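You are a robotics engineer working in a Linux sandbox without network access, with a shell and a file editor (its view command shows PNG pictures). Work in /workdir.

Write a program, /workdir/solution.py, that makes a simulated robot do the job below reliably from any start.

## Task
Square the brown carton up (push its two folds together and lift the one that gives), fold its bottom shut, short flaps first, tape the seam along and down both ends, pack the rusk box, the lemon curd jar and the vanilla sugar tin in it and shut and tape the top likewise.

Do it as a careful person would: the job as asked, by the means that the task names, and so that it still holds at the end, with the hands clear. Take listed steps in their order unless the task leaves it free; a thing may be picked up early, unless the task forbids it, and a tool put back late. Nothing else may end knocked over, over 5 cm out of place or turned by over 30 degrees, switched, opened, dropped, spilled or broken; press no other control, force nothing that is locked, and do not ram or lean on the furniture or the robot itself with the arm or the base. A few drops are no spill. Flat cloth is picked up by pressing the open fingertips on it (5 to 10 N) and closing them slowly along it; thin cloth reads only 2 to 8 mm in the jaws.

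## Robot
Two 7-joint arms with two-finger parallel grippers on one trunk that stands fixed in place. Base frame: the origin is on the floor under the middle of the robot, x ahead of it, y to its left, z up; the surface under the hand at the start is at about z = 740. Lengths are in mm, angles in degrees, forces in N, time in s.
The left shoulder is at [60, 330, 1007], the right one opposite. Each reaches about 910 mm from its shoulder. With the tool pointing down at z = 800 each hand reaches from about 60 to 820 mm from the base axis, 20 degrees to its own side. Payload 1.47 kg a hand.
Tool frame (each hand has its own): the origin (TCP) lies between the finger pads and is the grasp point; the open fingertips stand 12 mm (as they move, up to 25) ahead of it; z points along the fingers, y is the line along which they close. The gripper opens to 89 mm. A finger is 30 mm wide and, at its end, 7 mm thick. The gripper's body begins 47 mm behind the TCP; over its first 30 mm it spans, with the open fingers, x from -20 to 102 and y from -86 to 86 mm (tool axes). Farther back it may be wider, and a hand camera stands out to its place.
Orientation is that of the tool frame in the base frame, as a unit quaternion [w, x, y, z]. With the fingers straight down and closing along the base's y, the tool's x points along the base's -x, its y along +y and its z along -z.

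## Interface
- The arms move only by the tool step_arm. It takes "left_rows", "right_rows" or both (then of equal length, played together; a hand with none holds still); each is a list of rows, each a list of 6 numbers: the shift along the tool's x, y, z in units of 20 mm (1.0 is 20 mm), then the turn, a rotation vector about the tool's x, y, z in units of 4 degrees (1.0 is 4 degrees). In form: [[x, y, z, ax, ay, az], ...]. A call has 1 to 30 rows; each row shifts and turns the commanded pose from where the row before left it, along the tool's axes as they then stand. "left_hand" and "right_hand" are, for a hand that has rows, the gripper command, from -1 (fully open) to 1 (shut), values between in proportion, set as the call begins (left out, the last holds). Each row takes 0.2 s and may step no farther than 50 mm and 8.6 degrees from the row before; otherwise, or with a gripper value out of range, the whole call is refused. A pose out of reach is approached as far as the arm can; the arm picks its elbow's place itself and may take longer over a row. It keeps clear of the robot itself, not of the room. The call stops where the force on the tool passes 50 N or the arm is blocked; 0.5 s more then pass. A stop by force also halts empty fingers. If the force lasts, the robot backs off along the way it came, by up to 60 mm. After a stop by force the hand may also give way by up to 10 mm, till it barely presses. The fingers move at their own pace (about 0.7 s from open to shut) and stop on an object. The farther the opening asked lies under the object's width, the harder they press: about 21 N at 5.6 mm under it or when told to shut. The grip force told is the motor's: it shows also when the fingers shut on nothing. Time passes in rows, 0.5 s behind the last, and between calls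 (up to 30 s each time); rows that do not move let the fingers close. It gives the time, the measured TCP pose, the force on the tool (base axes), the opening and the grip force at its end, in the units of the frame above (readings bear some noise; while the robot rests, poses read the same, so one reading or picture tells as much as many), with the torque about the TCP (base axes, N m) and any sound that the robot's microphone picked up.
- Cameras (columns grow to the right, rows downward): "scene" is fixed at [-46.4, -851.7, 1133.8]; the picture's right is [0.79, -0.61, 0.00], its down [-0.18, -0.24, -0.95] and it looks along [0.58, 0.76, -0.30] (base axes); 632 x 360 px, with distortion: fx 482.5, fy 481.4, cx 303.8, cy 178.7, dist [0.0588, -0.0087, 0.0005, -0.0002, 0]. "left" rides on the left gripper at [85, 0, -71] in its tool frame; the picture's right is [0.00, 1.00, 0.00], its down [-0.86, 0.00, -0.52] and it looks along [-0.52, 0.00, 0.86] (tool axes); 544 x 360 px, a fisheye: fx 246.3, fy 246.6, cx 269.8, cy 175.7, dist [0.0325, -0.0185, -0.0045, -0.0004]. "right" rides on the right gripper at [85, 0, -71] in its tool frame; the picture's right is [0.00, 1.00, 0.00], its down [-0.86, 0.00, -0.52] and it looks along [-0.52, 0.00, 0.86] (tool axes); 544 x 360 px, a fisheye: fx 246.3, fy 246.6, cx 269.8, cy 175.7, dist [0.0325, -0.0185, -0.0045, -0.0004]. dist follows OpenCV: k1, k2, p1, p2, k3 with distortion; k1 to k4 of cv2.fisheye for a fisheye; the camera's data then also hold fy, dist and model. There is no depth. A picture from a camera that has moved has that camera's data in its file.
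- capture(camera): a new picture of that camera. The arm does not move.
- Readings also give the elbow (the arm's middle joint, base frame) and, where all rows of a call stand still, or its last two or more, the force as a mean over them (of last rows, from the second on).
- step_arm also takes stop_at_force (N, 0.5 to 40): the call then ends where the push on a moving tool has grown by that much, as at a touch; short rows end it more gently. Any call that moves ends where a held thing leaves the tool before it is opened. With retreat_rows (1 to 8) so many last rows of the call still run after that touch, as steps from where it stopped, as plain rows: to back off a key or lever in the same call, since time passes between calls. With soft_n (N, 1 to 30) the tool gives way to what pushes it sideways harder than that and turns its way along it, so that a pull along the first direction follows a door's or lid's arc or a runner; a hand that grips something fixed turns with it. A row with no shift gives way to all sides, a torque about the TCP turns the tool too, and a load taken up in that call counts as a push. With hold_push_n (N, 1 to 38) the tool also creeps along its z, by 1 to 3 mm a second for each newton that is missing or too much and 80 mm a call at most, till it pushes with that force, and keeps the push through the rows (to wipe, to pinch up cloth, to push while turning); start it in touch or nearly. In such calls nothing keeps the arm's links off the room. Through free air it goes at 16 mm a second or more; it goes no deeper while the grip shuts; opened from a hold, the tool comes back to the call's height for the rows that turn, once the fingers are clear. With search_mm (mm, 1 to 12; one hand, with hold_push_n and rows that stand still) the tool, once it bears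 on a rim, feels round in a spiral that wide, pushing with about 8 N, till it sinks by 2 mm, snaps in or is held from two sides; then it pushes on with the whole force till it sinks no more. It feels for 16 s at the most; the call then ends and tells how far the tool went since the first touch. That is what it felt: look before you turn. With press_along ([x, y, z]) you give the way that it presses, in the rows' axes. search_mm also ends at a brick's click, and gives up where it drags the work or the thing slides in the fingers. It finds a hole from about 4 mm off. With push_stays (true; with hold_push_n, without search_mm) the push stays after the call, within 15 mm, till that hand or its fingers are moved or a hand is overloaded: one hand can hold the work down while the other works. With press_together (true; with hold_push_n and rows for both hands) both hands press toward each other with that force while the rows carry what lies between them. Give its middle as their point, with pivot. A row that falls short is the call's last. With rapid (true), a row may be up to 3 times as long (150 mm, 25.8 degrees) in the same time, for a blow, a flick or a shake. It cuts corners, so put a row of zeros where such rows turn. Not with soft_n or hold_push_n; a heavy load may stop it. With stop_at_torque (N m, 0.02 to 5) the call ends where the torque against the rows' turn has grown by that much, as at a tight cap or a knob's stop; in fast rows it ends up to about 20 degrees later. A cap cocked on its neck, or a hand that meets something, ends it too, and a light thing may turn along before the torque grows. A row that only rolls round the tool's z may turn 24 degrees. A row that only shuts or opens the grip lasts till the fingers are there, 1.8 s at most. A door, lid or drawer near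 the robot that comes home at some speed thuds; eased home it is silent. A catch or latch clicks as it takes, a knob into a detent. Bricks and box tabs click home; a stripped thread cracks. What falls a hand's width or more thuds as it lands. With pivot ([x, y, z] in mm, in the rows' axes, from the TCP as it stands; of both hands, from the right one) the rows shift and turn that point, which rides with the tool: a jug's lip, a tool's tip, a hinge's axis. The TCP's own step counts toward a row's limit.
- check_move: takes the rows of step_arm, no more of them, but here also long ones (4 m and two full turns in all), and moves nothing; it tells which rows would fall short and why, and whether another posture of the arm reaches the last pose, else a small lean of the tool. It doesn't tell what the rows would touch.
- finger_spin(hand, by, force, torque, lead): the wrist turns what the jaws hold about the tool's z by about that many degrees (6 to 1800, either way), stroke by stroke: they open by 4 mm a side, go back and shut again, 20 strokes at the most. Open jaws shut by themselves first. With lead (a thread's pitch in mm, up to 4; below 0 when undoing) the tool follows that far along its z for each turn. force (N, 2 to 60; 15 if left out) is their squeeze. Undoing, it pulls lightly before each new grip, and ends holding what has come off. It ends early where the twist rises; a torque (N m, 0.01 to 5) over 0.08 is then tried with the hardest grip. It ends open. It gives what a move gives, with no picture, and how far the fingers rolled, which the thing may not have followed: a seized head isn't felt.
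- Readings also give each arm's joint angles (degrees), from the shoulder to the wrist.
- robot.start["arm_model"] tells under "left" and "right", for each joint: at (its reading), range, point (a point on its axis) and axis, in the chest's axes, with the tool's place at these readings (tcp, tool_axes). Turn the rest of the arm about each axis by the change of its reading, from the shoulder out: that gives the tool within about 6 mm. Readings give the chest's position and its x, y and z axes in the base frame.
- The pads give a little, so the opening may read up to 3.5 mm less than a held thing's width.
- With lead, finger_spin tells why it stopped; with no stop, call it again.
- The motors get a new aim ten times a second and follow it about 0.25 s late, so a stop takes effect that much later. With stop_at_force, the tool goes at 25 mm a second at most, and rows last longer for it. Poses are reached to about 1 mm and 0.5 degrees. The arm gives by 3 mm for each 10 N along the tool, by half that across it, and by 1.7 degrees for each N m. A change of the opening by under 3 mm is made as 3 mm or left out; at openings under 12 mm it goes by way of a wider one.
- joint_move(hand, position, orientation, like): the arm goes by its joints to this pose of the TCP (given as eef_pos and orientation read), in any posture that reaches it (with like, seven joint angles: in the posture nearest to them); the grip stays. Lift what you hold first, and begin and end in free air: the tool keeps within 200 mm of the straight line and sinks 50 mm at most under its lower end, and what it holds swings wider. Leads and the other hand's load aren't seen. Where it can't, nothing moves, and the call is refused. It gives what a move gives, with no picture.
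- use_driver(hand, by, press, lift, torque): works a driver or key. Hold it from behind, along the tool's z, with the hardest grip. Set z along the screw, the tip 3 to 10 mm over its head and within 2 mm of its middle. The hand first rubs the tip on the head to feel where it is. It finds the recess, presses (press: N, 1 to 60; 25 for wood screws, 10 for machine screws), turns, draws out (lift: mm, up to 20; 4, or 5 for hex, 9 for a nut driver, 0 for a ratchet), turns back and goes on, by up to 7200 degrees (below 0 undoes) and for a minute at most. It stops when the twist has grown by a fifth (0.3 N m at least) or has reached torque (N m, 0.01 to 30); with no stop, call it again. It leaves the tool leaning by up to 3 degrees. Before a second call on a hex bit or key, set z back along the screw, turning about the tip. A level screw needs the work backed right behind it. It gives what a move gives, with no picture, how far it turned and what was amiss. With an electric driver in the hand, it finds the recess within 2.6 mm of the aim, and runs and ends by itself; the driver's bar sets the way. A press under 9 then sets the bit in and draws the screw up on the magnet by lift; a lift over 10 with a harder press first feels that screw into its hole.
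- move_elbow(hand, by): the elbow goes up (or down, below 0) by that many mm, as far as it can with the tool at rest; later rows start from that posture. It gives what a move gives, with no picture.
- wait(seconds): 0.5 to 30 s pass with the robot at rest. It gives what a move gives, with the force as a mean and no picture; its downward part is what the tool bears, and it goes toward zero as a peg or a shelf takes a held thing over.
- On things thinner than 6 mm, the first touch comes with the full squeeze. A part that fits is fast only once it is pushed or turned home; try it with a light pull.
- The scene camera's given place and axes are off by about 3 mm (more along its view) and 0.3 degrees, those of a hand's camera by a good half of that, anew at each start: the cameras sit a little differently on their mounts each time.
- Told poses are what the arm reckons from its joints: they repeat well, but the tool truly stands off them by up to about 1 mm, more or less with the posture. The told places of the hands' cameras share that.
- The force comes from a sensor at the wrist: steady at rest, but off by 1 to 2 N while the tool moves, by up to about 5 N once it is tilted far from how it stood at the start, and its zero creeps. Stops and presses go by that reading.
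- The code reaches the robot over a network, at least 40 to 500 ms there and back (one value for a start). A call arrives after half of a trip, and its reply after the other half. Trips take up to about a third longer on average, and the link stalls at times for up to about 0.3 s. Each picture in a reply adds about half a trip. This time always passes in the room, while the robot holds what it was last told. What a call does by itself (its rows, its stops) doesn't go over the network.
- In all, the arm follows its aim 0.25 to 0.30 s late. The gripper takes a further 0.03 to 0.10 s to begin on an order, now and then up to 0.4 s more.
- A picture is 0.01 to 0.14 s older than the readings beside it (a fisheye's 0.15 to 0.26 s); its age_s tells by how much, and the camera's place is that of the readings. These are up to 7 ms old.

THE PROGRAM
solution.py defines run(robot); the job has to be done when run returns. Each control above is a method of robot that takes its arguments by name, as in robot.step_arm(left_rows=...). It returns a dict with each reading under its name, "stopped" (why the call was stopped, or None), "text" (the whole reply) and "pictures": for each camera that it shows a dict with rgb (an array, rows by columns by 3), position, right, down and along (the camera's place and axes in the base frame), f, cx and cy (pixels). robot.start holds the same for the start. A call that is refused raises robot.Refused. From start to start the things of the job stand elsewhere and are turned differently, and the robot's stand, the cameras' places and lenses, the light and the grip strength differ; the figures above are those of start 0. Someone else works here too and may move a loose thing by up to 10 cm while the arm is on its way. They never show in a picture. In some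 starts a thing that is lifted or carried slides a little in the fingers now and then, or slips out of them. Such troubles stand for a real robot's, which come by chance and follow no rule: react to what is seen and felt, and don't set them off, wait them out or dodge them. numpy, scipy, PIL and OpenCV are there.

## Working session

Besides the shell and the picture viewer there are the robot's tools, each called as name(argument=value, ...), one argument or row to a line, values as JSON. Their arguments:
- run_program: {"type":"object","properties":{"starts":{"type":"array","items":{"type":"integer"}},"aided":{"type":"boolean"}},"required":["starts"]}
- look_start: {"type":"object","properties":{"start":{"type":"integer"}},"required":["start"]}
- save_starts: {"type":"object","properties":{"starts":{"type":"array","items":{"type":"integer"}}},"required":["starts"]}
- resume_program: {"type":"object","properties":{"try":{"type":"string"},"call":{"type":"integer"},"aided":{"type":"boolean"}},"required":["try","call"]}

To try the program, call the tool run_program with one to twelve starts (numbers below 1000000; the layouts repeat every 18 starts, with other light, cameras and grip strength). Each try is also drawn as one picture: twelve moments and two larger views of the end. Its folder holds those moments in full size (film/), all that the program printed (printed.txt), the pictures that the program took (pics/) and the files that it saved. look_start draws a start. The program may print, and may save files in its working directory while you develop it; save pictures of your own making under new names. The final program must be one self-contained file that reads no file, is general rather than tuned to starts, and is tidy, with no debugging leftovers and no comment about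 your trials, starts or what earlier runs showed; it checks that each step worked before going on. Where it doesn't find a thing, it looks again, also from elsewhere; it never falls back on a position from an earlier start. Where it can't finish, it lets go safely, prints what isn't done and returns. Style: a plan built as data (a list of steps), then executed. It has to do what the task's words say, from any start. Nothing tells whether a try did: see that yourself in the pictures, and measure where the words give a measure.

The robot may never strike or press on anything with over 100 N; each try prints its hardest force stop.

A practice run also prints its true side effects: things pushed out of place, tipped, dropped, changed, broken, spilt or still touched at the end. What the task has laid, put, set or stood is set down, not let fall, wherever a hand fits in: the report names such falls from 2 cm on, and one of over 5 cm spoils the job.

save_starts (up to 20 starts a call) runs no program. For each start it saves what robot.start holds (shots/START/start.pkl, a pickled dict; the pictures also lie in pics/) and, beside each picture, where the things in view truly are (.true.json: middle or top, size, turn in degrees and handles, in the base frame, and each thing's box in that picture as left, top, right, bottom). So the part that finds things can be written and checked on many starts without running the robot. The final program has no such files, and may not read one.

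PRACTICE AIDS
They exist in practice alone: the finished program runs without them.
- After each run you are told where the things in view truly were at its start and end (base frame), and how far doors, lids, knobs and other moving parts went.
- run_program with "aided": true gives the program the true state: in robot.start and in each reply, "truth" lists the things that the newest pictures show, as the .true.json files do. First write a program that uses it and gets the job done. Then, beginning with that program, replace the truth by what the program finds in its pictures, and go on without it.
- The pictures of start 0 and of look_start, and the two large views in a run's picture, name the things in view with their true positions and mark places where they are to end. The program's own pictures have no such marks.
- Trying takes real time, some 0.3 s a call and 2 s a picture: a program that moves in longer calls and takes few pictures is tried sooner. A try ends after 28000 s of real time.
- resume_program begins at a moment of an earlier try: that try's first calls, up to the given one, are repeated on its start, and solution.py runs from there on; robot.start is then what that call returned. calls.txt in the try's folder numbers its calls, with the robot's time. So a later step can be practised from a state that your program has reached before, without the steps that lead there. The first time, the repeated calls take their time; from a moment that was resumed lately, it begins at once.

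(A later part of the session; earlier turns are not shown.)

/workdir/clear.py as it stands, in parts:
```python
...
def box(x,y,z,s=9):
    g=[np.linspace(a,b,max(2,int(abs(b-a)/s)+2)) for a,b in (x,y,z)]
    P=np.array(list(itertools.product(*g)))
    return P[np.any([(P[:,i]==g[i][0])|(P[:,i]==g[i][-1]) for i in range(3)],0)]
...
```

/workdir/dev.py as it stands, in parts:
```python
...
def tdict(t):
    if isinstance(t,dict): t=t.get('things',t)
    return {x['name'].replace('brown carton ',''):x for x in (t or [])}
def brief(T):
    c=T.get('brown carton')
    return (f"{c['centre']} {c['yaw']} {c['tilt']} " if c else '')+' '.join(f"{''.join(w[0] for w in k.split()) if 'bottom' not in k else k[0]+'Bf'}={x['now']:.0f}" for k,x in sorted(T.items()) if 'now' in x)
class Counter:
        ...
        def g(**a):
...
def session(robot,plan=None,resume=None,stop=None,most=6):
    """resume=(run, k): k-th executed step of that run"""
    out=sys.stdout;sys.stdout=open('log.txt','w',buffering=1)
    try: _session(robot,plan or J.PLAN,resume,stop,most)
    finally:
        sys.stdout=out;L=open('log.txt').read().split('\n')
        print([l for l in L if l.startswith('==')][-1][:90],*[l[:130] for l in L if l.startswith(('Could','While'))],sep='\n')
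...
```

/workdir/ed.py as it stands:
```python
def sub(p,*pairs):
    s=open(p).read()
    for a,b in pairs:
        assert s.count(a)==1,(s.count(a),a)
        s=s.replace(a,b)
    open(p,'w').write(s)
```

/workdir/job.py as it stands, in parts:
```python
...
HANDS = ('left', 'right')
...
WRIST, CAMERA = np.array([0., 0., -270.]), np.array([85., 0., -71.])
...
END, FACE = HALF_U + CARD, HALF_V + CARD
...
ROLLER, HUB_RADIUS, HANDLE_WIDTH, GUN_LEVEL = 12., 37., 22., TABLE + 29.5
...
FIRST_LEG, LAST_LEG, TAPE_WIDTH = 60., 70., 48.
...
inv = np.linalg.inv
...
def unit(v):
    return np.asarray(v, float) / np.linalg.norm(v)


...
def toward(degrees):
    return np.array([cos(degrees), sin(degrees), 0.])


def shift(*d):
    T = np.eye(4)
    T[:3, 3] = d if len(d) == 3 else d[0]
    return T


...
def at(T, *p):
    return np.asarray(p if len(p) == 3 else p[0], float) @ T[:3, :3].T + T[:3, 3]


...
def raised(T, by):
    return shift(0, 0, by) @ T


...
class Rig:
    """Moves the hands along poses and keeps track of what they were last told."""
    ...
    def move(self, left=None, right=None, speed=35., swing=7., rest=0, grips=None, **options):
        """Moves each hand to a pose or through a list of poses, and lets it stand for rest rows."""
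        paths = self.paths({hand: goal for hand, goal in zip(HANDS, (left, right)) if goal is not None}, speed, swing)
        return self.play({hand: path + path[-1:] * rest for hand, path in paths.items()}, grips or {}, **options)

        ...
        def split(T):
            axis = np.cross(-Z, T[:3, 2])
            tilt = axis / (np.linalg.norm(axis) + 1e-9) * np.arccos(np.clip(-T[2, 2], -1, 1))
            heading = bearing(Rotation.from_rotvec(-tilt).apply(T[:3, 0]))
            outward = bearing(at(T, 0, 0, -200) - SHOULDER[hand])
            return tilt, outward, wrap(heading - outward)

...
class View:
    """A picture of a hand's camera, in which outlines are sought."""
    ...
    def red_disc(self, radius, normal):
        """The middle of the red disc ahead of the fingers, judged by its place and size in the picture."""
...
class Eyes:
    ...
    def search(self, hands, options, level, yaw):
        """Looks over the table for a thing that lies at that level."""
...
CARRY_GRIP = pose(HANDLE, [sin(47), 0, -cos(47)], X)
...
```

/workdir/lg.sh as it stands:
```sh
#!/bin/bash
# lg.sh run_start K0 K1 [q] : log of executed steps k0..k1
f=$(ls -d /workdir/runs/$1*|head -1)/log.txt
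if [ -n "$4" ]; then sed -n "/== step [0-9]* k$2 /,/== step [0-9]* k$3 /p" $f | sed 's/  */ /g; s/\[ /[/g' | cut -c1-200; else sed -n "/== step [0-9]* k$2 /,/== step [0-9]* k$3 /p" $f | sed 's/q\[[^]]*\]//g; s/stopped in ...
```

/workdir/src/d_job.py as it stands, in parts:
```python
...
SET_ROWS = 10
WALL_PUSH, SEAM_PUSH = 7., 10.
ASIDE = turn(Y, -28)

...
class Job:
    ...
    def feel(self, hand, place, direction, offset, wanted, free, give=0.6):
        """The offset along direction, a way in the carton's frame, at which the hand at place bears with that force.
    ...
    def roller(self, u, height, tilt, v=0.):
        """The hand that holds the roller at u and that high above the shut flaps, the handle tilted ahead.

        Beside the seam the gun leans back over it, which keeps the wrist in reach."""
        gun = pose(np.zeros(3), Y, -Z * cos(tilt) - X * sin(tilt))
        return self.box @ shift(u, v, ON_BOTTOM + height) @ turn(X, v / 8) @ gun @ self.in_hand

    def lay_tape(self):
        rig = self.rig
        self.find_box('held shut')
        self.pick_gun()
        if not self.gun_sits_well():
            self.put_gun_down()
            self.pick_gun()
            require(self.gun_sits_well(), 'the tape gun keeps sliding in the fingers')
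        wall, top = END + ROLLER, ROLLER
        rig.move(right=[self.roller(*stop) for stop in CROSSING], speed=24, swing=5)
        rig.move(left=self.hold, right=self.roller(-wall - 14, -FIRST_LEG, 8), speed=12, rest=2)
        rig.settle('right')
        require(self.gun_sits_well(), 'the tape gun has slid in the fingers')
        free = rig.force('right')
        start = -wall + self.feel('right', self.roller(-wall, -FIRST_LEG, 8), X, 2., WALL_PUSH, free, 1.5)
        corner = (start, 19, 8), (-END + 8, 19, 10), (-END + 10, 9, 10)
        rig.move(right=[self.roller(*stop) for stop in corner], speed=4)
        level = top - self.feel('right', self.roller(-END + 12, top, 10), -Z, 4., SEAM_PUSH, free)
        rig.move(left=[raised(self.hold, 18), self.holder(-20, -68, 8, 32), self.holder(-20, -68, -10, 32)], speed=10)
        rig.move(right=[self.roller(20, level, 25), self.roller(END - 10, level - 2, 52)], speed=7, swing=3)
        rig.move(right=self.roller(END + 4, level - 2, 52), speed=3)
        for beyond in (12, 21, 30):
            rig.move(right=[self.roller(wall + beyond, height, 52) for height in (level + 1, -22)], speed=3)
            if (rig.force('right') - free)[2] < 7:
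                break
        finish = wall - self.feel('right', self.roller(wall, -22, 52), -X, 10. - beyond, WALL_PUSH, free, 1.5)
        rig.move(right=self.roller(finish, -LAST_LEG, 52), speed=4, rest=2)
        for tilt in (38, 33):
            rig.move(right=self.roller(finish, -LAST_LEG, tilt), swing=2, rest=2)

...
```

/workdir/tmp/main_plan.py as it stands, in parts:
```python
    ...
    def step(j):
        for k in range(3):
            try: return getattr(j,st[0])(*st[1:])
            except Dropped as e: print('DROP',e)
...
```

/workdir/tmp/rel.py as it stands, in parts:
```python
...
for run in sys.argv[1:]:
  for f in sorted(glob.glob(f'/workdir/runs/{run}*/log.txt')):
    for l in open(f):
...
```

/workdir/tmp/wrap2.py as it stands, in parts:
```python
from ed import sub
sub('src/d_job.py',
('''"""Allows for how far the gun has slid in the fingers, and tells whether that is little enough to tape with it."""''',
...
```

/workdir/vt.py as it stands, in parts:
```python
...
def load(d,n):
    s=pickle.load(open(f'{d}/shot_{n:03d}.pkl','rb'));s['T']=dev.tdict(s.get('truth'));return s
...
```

```bash
cd /workdir; cmp keep/job_071.py solution.py && echo "solution.py is the tried version"; python - <<'E'
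import numpy as np,cam,json
from job import *
np.set_printoptions(precision=1,suppress=True)
def hub(run,n):
    c=cam.load(f'runs/{run}/pics/{n}_right.png');v=View(c,22)
    R=np.column_stack([c[a] for a in('right','down','along')])
    cam_in_tool=np.column_stack([[0,1,0],unit([-.86,0,-.52]),unit([-.52,0,.86])])
    T=np.eye(4);T[:3,:3]=R@cam_in_tool.T;T[:3,3]=c['position']-T[:3,:3]@CAMERA
    gun=T@inv(CARRY_GRIP)
    return at(inv(gun),v.red_disc(HUB_RADIUS,gun[:3,2])),T[:3,3]
for n in (166,171,175,196,243,247,252,274): print(n,*hub('072_start1012',n))
E
python - <<'E'
from PIL import Image,ImageDraw
it=[('071_start1005',n) for n in('305_left','311_right','325_left','329_left','360_left','366_right','376_right','381_left','387_right')]+[('072_start1017',n) for n in('330_left','336_right','353_left')]
o=Image.new('RGB',(408*4,270*3))
for k,(r,n) in enumerate(it):
    im=Image.open(f'/workdir/runs/{r}/pics/{n}.png').convert('RGB').resize((408,270));ImageDraw.Draw(im).text((4,4),r[-4:]+' '+n,fill='yellow');o.paste(im,(k%4*408,k//4*270))
o.save('/workdir/tmp/v.png')
E
```

```text
solution.py is the tried version
166 [-112.1   58.6   24.9] [ 642.2 -642.1  767.7]
171 [-112.5   58.7   25.1] [ 460.5 -452.7 1138.9]
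175 [-112.3   58.7   25. ] [ 464.   -56.1 1057. ]
196 [-104.5   61.2   23.2] [ 456.   -94.  1099.8]
243 [-110.9   58.3   25. ] [ 646.6 -642.2  767.8]
247 [-111.2   58.4   25.3] [ 477.7 -429.2 1138.8]
252 [-111.2   58.5   25.3] [ 443.4  -34.4 1055.2]
274 [-106.8   58.6   24.8] [ 398.7 -395.  1113.4]
```

View /workdir/tmp/v.png

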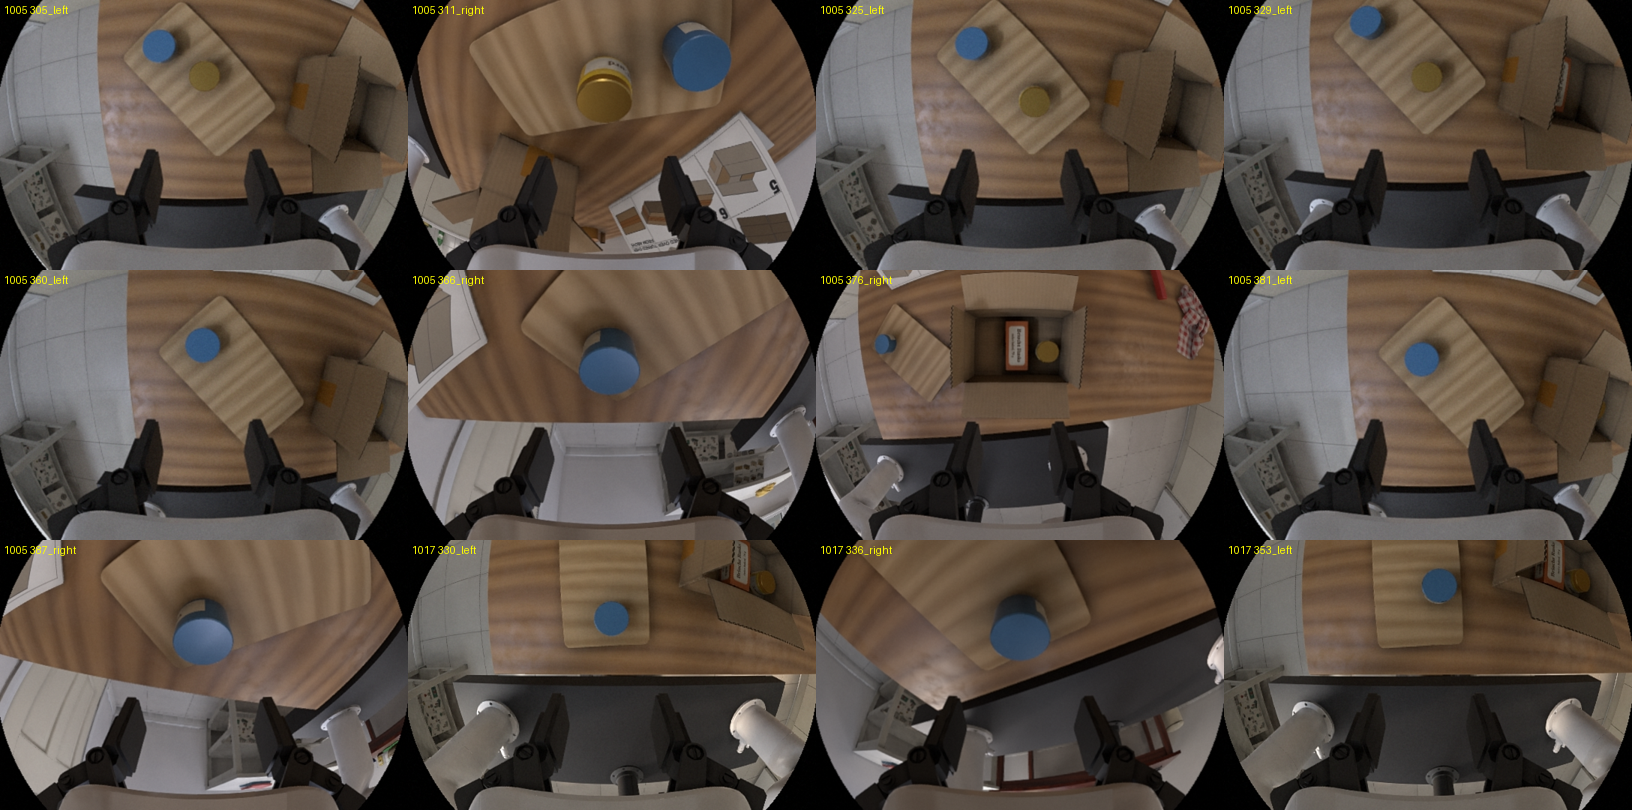

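```bash
cd /workdir; cat > solution.py <<'E'
import sys; sys.path.insert(0,'/workdir')
from dev import *
def show(robot,r):
    T=tdict(robot.capture(camera='scene').get('truth'));T.update(tdict(robot.capture(camera='right').get('truth')));g=T.get('red tape gun',{})
    print(*[f"{h[0]}:{np.array(r[h+'_eef_pos'])} F{np.array(r[h+'_force'])} M{np.array(r[h+'_ft_torque'])} w{r[h+'_width']:.0f}" for h in HANDS],'|',brief(T),'gun',g.get('centre'),g.get('yaw'),g.get('tilt'))
def run(robot):
    show(robot,robot.start)
    rig=Rig(robot)
    for k in range(4):
        rig.move(right=raised(rig.aim['right'],-2.4),speed=3,rest=2);show(robot,rig.reading)
E
```

```text
(no output)
```

resume_program(
  try="072_start1012",
  call=147,
  aided=true,
)

```text
start 1012: the program ran to its end; ended at 377 s after 14 calls; force stops 0; side effects: carton front bottom is still touched; tape gun is still touched; picture: runs/074_start1012/film.png
truly, at the start (base frame, mm): brown carton middle [508.0, -181.0, 742.0], turned -66.0 degrees; rusk box middle [490.0, 55.0, 770.0], turned 127.0 degrees; brown carton inside top [467.0, -199.0, 818.0], turned -66.0 degrees; lemon curd jar middle [571.0, 96.0, 772.0], turned 124.0 degrees; vanilla sugar tin middle [635.0, 163.0, 770.0], turned 124.0 degrees; brown carton back bottom flap middle [487.0, -354.0, 751.0], turned to 0.0 degrees (shut 90.0, open 0.0); brown carton back wall middle [568.0, -319.0, 751.0], turned to 178.0 degrees (shut 90.0, open 0.0); gift board middle [565.0, 105.0, 745.0], turned 124.0 degrees; brown carton front bottom flap middle [427.0, -217.0, 742.0], turned to 0.0 degrees (shut 90.0, open 0.0); brown carton left bottom flap middle [416.0, -183.0, 748.0], turned to 0.0 degrees (shut 90.0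, open 0.0); brown carton back top flap middle [649.0, -283.0, 751.0], turned to 0.0 degrees (shut 90.0, open 0.0); brown carton left wall middle [494.0, -149.0, 748.0], turned to 2.0 degrees (shut 90.0, open 0.0); brown carton front top flap middle [590.0, -146.0, 742.0], turned to 0.0 degrees (shut 90.0, open 0.0); brown carton left top flap middle [572.0, -115.0, 748.0], turned to 0.0 degrees (shut 90.0, open 0.0); red tape gun middle [575.0, -608.0, 769.0], turned 19.0 degrees
truly, at the end (base frame, mm): brown carton middle [358.0, -186.0, 866.0], turned -104.0 degrees; rusk box middle [490.0, 55.0, 770.0], turned 127.0 degrees; brown carton inside top [433.0, -205.0, 911.0], turned -104.0 degrees; lemon curd jar middle [571.0, 96.0, 772.0], turned 124.0 degrees; vanilla sugar tin middle [635.0, 163.0, 770.0], turned 124.0 degrees; brown carton front bottom flap middle [395.0, -195.0, 917.0], turned to 90.3 degrees (shut 90.0, open 0.0); brown carton back bottom flap middle [472.0, -208.0, 917.0], turned to 90.3 degrees (shut 90.0, open 0.0); brown carton right bottom flap middle [414.0, -273.0, 913.0], turned to 90.0 degrees (shut 90.0, open 0.0); red tape gun middle [464.0, -64.0, 1063.0], turned 79.0 degrees; brown carton left bottom flap middle [453.0, -130.0, 913.0], turned to 90.0 degrees (shut 90.0, open 0.0); brown carton back wall middle [509.0, -217.0, 866.0], turned to 87.7 degrees (shut 90.0, open 0.0); brown carton left wall middle [461.0, -93.0, 866.0], turned to 92.4 degrees (shut 90.0, open 0.0); brown carton front top flap middle [358.0, -186.0, 778.0], turned to 0.2 degrees (shut 90.0, open 0.0); brown carton back top flap middle [507.0, -216.0, 778.0], turned to 2.8 degrees (shut 90.0, open 0.0); brown carton left top flap middle [461.0, -93.0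, 782.0], turned to 0.0 degrees (shut 90.0, open 0.0); gift board middle [565.0, 105.0, 745.0], turned 124.0 degrees
truly, parts that move: brown carton back bottom flap turns from 90 (shut) to 0 (open) degrees: 0 at the start, -0.4 to 90.3 on the way, 90.3 at the end; brown carton back wall turns from 90 (shut) to 0 (open) degrees: 178 at the start, 45 to 178 on the way, 87.7 at the end; brown carton front bottom flap turns from 90 (shut) to 0 (open) degrees: 0 at the start, 0 to 90.7 on the way, 90.3 at the end; brown carton left bottom flap turns from 90 (shut) to 0 (open) degrees: 0 at the start, 0 to 141.7 on the way, 90 at the end; brown carton back top flap turns from 90 (shut) to 0 (open) degrees: 0 at the start, 0 to 5.2 on the way, 2.8 at the end; brown carton left wall turns from 90 (shut) to 0 (open) degrees: 2 at the start, 2 to 135 on the way, 92.4 at the end; brown carton front top flap turns from 90 (shut) to 0 (open) degrees: 0 at the start, -3.5 to 1.4 on the way, 0.2 at the end; brown carton left top flap turns from 90 (shut) to 0 (open) degrees: 0 at the start, 0 to 0 on the way, 0 at the end
l:[ 422.8 -219.2  944.1] F[-0.2 -1.6 11. ] M[-0.2  0.1 -0. ] w0 r:[ 457.5  -93.9 1127. ] F[ 2.4  3.4 -1. ] M[ 0.9 -0.1  0. ] w22 | [358.0, -186.0, 866.0] -104.0 90 bBf=90 btf=3 bw=88 fBf=90 ftf=0 lBf=90 ltf=0 lw=92 rBf=90 gun [464.0, -65.0, 1072.0] 79.0 90
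l:[ 422.8 -219.1  944.1] F[-0.3 -1.5 11.4] M[-0.2  0.1 -0. ] w0 r:[ 457.2  -93.8 1126.2] F[2.  3.1 1.3] M[ 0.9 -0.1 -0. ] w22 | [358.0, -186.0, 866.0] -104.0 90 bBf=90 btf=3 bw=88 fBf=90 ftf=0 lBf=90 ltf=0 lw=92 rBf=90 gun [464.0, -65.0, 1072.0] 79.0 90
l:[ 422.8 -219.1  944.1] F[-0.5 -1.5 11.3] M[-0.2  0.1 -0. ] w0 r:[ 457.1  -92.9 1123.9] F[2.4 4.9 1.7] M[ 1.  -0.3  0.1] w22 | [358.0, -186.0, 866.0] -104.0 90 bBf=90 btf=3 bw=88 fBf=90 ftf=0 lBf=90 ltf=0 lw=92 rBf=90 gun [464.0, -64.0, 1069.0] 78.0 90
l:[ 422.8 -219.2  944.1] F[-0.7 -1.4 11.5] M[-0.2  0.1 -0. ] w0 r:[ 456.9  -93.4 1120.2] F[ 2.4  6.1 -0.7] M[ 1.2 -0.3  0.1] w22 | [358.0, -186.0, 866.0] -104.0 90 bBf=90 btf=3 bw=88 fBf=90 ftf=0 lBf=90 ltf=0 lw=92 rBf=90 gun [464.0, -64.0, 1066.0] 79.0 90
l:[ 422.8 -219.2  944.1] F[-0.5 -1.7 11.4] M[-0.2  0.1 -0. ] w0 r:[ 456.8  -93.2 1117.3] F[ 2.2  6.1 -2.3] M[ 1.3 -0.3  0.1] w22 | [358.0, -186.0, 866.0] -104.0 90 bBf=90 btf=3 bw=88 fBf=90 ftf=0 lBf=90 ltf=0 lw=92 rBf=90 gun [464.0, -63.0, 1063.0] 79.0 90
```

```bash
cd /workdir; cp solution.py tmp/peek.py; cp keep/job_071.py solution.py; ls runs | tail -2
```

```text
073_start1012
074_start1012
```

```bash
cd /workdir; cat > tmp/wallfeel.py <<'E'
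import glob,re,numpy as np,pickle
from job import *
import dev
np.set_printoptions(precision=1,suppress=True)
for d in sorted(glob.glob('runs/069_*')+glob.glob('runs/073_*')+glob.glob('runs/067_*')):
    txt=open(d+'/log.txt').read()
    for blk in re.findall(r'== step (?:8|22) k.*?(?=\n== )',txt,re.S):
        if 'TROUBLE' in blk: continue
        see=re.search(r'held shut [\d.]+ \[ *(-?\d+) +(-?\d+) +(\d+)\] (-?\d+)',blk);u=toward(float(see[4]))
        R=[(int(m[1]),int(m[2]),'l:[' in m[0],np.array(m[3].split(),float),np.array(m[4].split(),float)) for m in re.finditer(r'#(\d+) t\d+ step(\d+) .*?r:\[([^]]*)\] F\[([^]]*)\]',blk)]
        i=max(k for k,r in enumerate(R) if r[2]);j=next(k for k in range(i+1,len(R)) if R[k][1]>15)
        p0,f0=R[i][3],R[i][4]
        n=next(k for k in range(len(R)-1,0,-1) if R[k][1]==14 or R[k][1]==15)
        # carton displacement over the stroke, from the look after taping
        k=txt.index(blk);aft=re.search(r'SEE#\d+ shut [\d.]+ \[ *(-?\d+) +(-?\d+) +(\d+)\] (-?\d+)',txt[k+len(blk):])
        mv=(np.array([aft[1],aft[2],0],float)-[float(see[1]),float(see[2]),0])@u if aft else 99
        print(d[5:8],d[-2:],'bot' if float(see[3])>830 else 'top','n',j-i-1,'way %.0f'%((R[j-1][3]-p0)@u-14),'F %.1f'%(-(R[j-1][4]-f0)@u),'corner F',R[j][4]-f0,'moved %.0f'%mv)
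E
python tmp/wallfeel.py
```

```text
067 36 bot n 5 way 12 F 6.6 corner F [-0.9  0.1  8.7] moved -1
067 36 top n 4 way 9 F 6.5 corner F [-0.3  2.   4.8] moved -2
067 37 bot n 4 way 10 F 6.7 corner F [ 0.1 -0.2  5.3] moved -5
067 37 top n 3 way 8 F 5.8 corner F [-0.2  0.1  3.9] moved -0
067 38 bot n 4 way 10 F 6.1 corner F [0.1 0.4 5.5] moved -2
067 38 top n 4 way 9 F 6.4 corner F [-0.4  0.3  7. ] moved -4
067 39 bot n 4 way 11 F 6.3 corner F [-1.1  0.5 12.7] moved -4
067 39 top n 4 way 10 F 6.3 corner F [ 0.  -0.1  0. ] moved -1
067 41 bot n 4 way 10 F 6.3 corner F [0.2 0.8 7.5] moved 1
067 41 top n 4 way 9 F 6.2 corner F [-0.1  0.2  6.4] moved 1
067 43 bot n 5 way 17 F 6.3 corner F [0.2 0.4 5.4] moved -4
067 43 top n 5 way 12 F 6.8 corner F [ 0.1  0.2 -0.2] moved 1
067 44 bot n 5 way 14 F 6.3 corner F [-1.4  0.8 15.9] moved -5
067 44 top n 4 way 13 F 6.1 corner F [0.  2.5 9. ] moved -26
067 45 bot n 4 way 10 F 6.2 corner F [0.2 0.3 5.4] moved -2
069 46 bot n 4 way 10 F 6.3 corner F [0.3 0.2 5.7] moved -3
069 46 top n 4 way 13 F 6.2 corner F [0.6 1.9 4.4] moved 2
069 47 bot n 5 way 14 F 6.5 corner F [0.1 0.4 5.6] moved -1
069 47 top n 4 way 12 F 6.2 corner F [0.  0.  0.1] moved -0
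069 48 bot n 4 way 12 F 5.8 corner F [0.  0.3 7.6] moved -2
069 48 top n 4 way 9 F 6.2 corner F [-0.4  0.6  7.6] moved -0
069 49 bot n 3 way 7 F 6.1 corner F [0.3 0.6 6.4] moved -6
069 49 top n 3 way 8 F 6.1 corner F [-0.1  0.3  6.9] moved 1
069 50 bot n 5 way 12 F 6.0 corner F [-0.2  0.4  5.4] moved -6
069 50 top n 4 way 13 F 6.1 corner F [-0.3  0.5  2.3] moved -1
069 51 bot n 4 way 8 F 6.1 corner F [-0.5  0.4  7.7] moved -2
069 51 top n 5 way 11 F 6.5 corner F [ 0.   0.5 10.1] moved 1
069 52 bot n 4 way 13 F 6.5 corner F [0.2 1.9 6.4] moved -8
069 52 top n 5 way 12 F 6.8 corner F [-0.2  0.   0.6] moved -2
069 53 bot n 5 way 14 F 6.5 corner F [-0.1  0.4  5.3] moved -4
069 53 top n 4 way 10 F 5.9 corner F [-0.1  0.3  0.5] moved -0
069 54 bot n 4 way 10 F 6.9 corner F [0.2 0.2 4.5] moved -3
069 54 top n 3 way 7 F 5.9 corner F [ 0.2  0.  -0.5] moved 0
069 55 bot n 4 way 11 F 6.1 corner F [-0.9  0.3  5. ] moved -5
069 55 top n 4 way 11 F 6.7 corner F [-0.1  0.7  5.2] moved 1
073 12 bot n 4 way 12 F 6.2 corner F [-0.7  0.2  5.1] moved 99
```

```bash
cd /workdir; python - <<'E'
from ed import sub
sub('src/d_job.py',
("""WALL_PUSH, SEAM_PUSH = 7., 10.
""","""WALL_PUSH, SEAM_PUSH, WRIST_GIVE = 7., 10., 14.
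"""),
("""        start = -wall + self.feel('right', self.roller(-wall, -FIRST_LEG, 8), X, 2., WALL_PUSH, free, 1.5)
        corner = (start, 19, 8), (-END + 8, 19, 10), (-END + 10, 9, 10)
""","""        pushed = self.feel('right', self.roller(-wall, -FIRST_LEG, 8), X, 2., WALL_PUSH, free, 1.5)
        carton_slid = max(0., pushed - WRIST_GIVE)
        self.box = self.box @ shift(carton_slid, 0, 0)
        corner = (pushed - carton_slid - wall, 19, 8), (-END + 8, 19, 10), (-END + 10, 9, 10)
"""))
E
./build.sh
cat > solution.py <<'E'
import sys; sys.path.insert(0,'/workdir')
import job as J
from dev import *
fb=J.Job.find_box
def off(s,*st):
    f=fb(s,*st)
    if st==('held shut',): s.box=s.box@shift(-14,0,0)
    return f
J.Job.find_box=off
def run(robot):
    import pickle
    s=pickle.load(open('/workdir/runs/073_start1012/states.pkl','rb'))
    session(robot,resume=('073_start1012',8),stop=12,most=2)
E
```

```text
(no output)
```

resume_program(
  try="073_start1012",
  call=124,
  aided=true,
)

```text
start 1012: the program ran to its end; ended at 464 s after 61 calls; force stops 0; side effects: none; picture: runs/075_start1012/film.png
truly, at the start (base frame, mm): brown carton middle [508.0, -181.0, 742.0], turned -66.0 degrees; rusk box middle [490.0, 55.0, 770.0], turned 127.0 degrees; brown carton inside top [467.0, -199.0, 818.0], turned -66.0 degrees; lemon curd jar middle [571.0, 96.0, 772.0], turned 124.0 degrees; vanilla sugar tin middle [635.0, 163.0, 770.0], turned 124.0 degrees; brown carton back bottom flap middle [487.0, -354.0, 751.0], turned to 0.0 degrees (shut 90.0, open 0.0); brown carton back wall middle [568.0, -319.0, 751.0], turned to 178.0 degrees (shut 90.0, open 0.0); gift board middle [565.0, 105.0, 745.0], turned 124.0 degrees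; brown carton front bottom flap middle [427.0, -217.0, 742.0], turned to 0.0 degrees (shut 90.0, open 0.0); brown carton left bottom flap middle [416.0, -183.0, 748.0], turned to 0.0 degrees (shut 90.0, open 0.0); brown carton back top flap middle [649.0, -283.0, 751.0], turned to 0.0 degrees (shut 90.0, open 0.0); brown carton left wall middle [494.0, -149.0, 748.0], turned to 2.0 degrees (shut 90.0, open 0.0); brown carton front top flap middle [590.0, -146.0, 742.0], turned to 0.0 degrees (shut 90.0, open 0.0); brown carton left top flap middle [572.0, -115.0, 748.0], turned to 0.0 degrees (shut 90.0, open 0.0); red tape gun middle [575.0, -608.0, 769.0], turned 19.0 degrees
truly, at the end (base frame, mm): brown carton middle [360.0, -174.0, 866.0], turned -102.0 degrees; rusk box middle [490.0, 55.0, 770.0], turned 127.0 degrees; brown carton inside top [435.0, -190.0, 911.0], turned -102.0 degrees; lemon curd jar middle [571.0, 96.0, 772.0], turned 124.0 degrees; vanilla sugar tin middle [635.0, 163.0, 770.0], turned 124.0 degrees; brown carton right wall middle [413.0, -296.0, 866.0], turned to 92.4 degrees (shut 90.0, open 0.0); brown carton right bottom flap middle [419.0, -258.0, 913.0], turned to 90.0 degrees (shut 90.0, open 0.0); brown carton left wall middle [458.0, -77.0, 866.0], turned to 92.4 degrees (shut 90.0, open 0.0); brown carton left bottom flap middle [452.0, -115.0, 913.0], turned to 90.0 degrees (shut 90.0, open 0.0); brown carton front bottom flap middle [397.0, -182.0, 917.0], turned to 90.3 degrees (shut 90.0, open 0.0); brown carton right top flap middle [413.0, -296.0, 782.0], turned to -0.0 degrees (shut 90.0, open 0.0); brown carton left top flap middle [458.0, -77.0, 782.0], turned to 0.0 degrees (shut 90.0, open 0.0); brown carton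 back bottom flap middle [474.0, -191.0, 917.0], turned to 90.2 degrees (shut 90.0, open 0.0); gift board middle [565.0, 105.0, 745.0], turned 124.0 degrees; brown carton back wall middle [511.0, -199.0, 866.0], turned to 87.6 degrees (shut 90.0, open 0.0); brown carton front top flap middle [360.0, -174.0, 778.0], turned to 0.6 degrees (shut 90.0, open 0.0)
truly, parts that move: brown carton back bottom flap turns from 90 (shut) to 0 (open) degrees: 0 at the start, -1 to 90.3 on the way, 90.2 at the end; brown carton back wall turns from 90 (shut) to 0 (open) degrees: 178 at the start, 45 to 178 on the way, 87.6 at the end; brown carton front bottom flap turns from 90 (shut) to 0 (open) degrees: 0 at the start, 0 to 90.6 on the way, 90.3 at the end; brown carton left bottom flap turns from 90 (shut) to 0 (open) degrees: 0 at the start, 0 to 136 on the way, 90 at the end; brown carton back top flap turns from 90 (shut) to 0 (open) degrees: 0 at the start, 0 to 5.2 on the way, 1.1 at the end; brown carton left wall turns from 90 (shut) to 0 (open) degrees: 2 at the start, 2 to 135 on the way, 92.4 at the end; brown carton front top flap turns from 90 (shut) to 0 (open) degrees: 0 at the start, -3.4 to 1.3 on the way, 0.6 at the end; brown carton left top flap turns from 90 (shut) to 0 (open) degrees: 0 at the start, 0 to 0 on the way, 0 at the end
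== step 12 k12 (resume call 181) lay the carton on its side
```

```bash
cd /workdir; cp job.py solution.py; ./lg.sh 075_start1012 8 12 | grep -v '^ !' | sed -n '14,70p' | cut -c1-120
```

```text
 #139 s27 r:[461 -431 1138] F[1. -0.8 -4.4] w22 
 #142 s19 r:[476 -36 1136] F[0.7 -1.5 -3.7] w22 
 #143 s9 l:[423 -212 944] F[-1.7 2.1 13.1] w0 r:[466 -35 1055] F[1.2 -0.7 -3.6] w22 
 #146 s8 r:[466 -52 1058] F[1. -0.6 -3.9] w22 
 #147 s4 r:[465 -57 1058] F[0.6 -0.7 -3.6] w22 
 #148 s4 r:[464 -62 1058] F[1. 0.6 -3.8] w22 
 #149 s4 r:[462 -67 1059] F[1.7 3.1 -3.7] w22 
 #150 s4 r:[461 -70 1059] F[1.9 4.4 -3.7] w22 
 #151 s3 r:[461 -73 1059] F[1.9 4.9 -4. ] w22 
 #152 s3 r:[460 -75 1059] F[2. 5.7 -4. ] w22 
 #153 s27 r:[456 -93 1128] F[0.8 -0.6 1.3] w22 
 #154 s3 r:[456 -94 1127] F[0.8 -0.2 2.5] w22 
 #155 s3 r:[456 -95 1127] F[0.2 -0.1 7.5] w22 
 #156 s12 l:[375 -149 944] F[-1. 6.1 13.2] w0 
 #157 s30 r:[410 -294 1111] F[1.6 0.4 8.7] w22 
 #158 s20 r:[379 -423 1070] F[1.9 -0.7 2.9] w22 
 #159 s5 r:[376 -437 1070] F[1.4 -1.5 4.2] w22 
 #160 s17 r:[371 -456 1043] F[1.2 -0.4 -3.7] w22 
 #161 s6 r:[373 -447 1042] F[1.3 -1.5 -3.4] w22 
 #162 s4 r:[375 -443 1043] F[0.3 -5.3 -2.3] w22 
 #163 s4 r:[375 -441 1043] F[-0.1 -7.8 -1.1] w22 
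 #164 s14 r:[376 -440 996] F[0.1 -8.2 -1.3] w22 
 #165 s9 r:[384 -405 1026] F[-0.9 -14.7 3. ] w22 
 #166 s5 r:[388 -391 1035] F[-1.4 -16.5 6.1] w22 
== step 9 k9 (resume call 166) put the tape gun down
 #167 s22 r:[383 -407 1114] F[1.4 -0.6 -4. ] w22 
 #168 s10 l:[409 -24 1056] F[-0.6 0.3 0.3] w0 
 #171 s30 r:[631 -633 808] F[0.8 0.5 -4.3] w22 
 #172 s1 r:[644 -644 797] F[0.8 0.6 -4.2] w22 
 #173 s10 r:[643 -645 768] F[1. 0.4 -3. ] w22 S 10 (right hand): the force on the tool changed by as much as was asked; 
 #174 s1 r:[644 -644 767] F[1. 0.1 1.7] w45 
 #175 s2 r:[643 -644 836] F[0.5 0.3 -0.2] w45 
 #176 s25 l:[400 501 1030] F[0.2 0.2 0.2] w0 
== step 10 k10 (resume call 176) have the tape gun out of the way
== step 11 k11 (resume call 176) check the tape on the bottom
 #177 s25 r:[368 -177 1127] F[0.3 -0.1 -0.3] w45 
 #178 t455 move0 r:[368 -177 1126] F[0.5 0.3 0.3] w45 
 SEE#180 shut 0.50 [437 -187 866] -101 err [-3.4 1.6 0.8] skew=-2 | bBf=90 fBf=90 lBf=90 lw=92 rBf=90 0.7s
 #181 s13 l:[426 90 1030] F[-0.3 0.3 0. ] w0 r:[322 -438 1030] F[0.3 -0.3 0. ] w45 
 SEE#185 tape 0.88 [437 -187 866] -101 aside=-0 | 0.1s
 SEE#185 tape 0.84 [437 -187 866] -101 aside=0 | 0.0s
 SEE#185 tape 0.54 [437 -187 866] -101 aside=-2 | 0.0s
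== step 12 k12 (resume call 181) lay the carton on its side
```

```bash
cd /workdir; cp job.py solution.py; cp job.py keep/job_076.py; diff keep/job_071.py solution.py
```

```text
711c711
< WALL_PUSH, SEAM_PUSH = 7., 10.
---
> WALL_PUSH, SEAM_PUSH, WRIST_GIVE = 7., 10., 14.
1279,1280c1279,1282
<         start = -wall + self.feel('right', self.roller(-wall, -FIRST_LEG, 8), X, 2., WALL_PUSH, free, 1.5)
<         corner = (start, 19, 8), (-END + 8, 19, 10), (-END + 10, 9, 10)
---
>         pushed = self.feel('right', self.roller(-wall, -FIRST_LEG, 8), X, 2., WALL_PUSH, free, 1.5)
>         carton_slid = max(0., pushed - WRIST_GIVE)
>         self.box = self.box @ shift(carton_slid, 0, 0)
>         corner = (pushed - carton_slid - wall, 19, 8), (-END + 8, 19, 10), (-END + 10, 9, 10)
```

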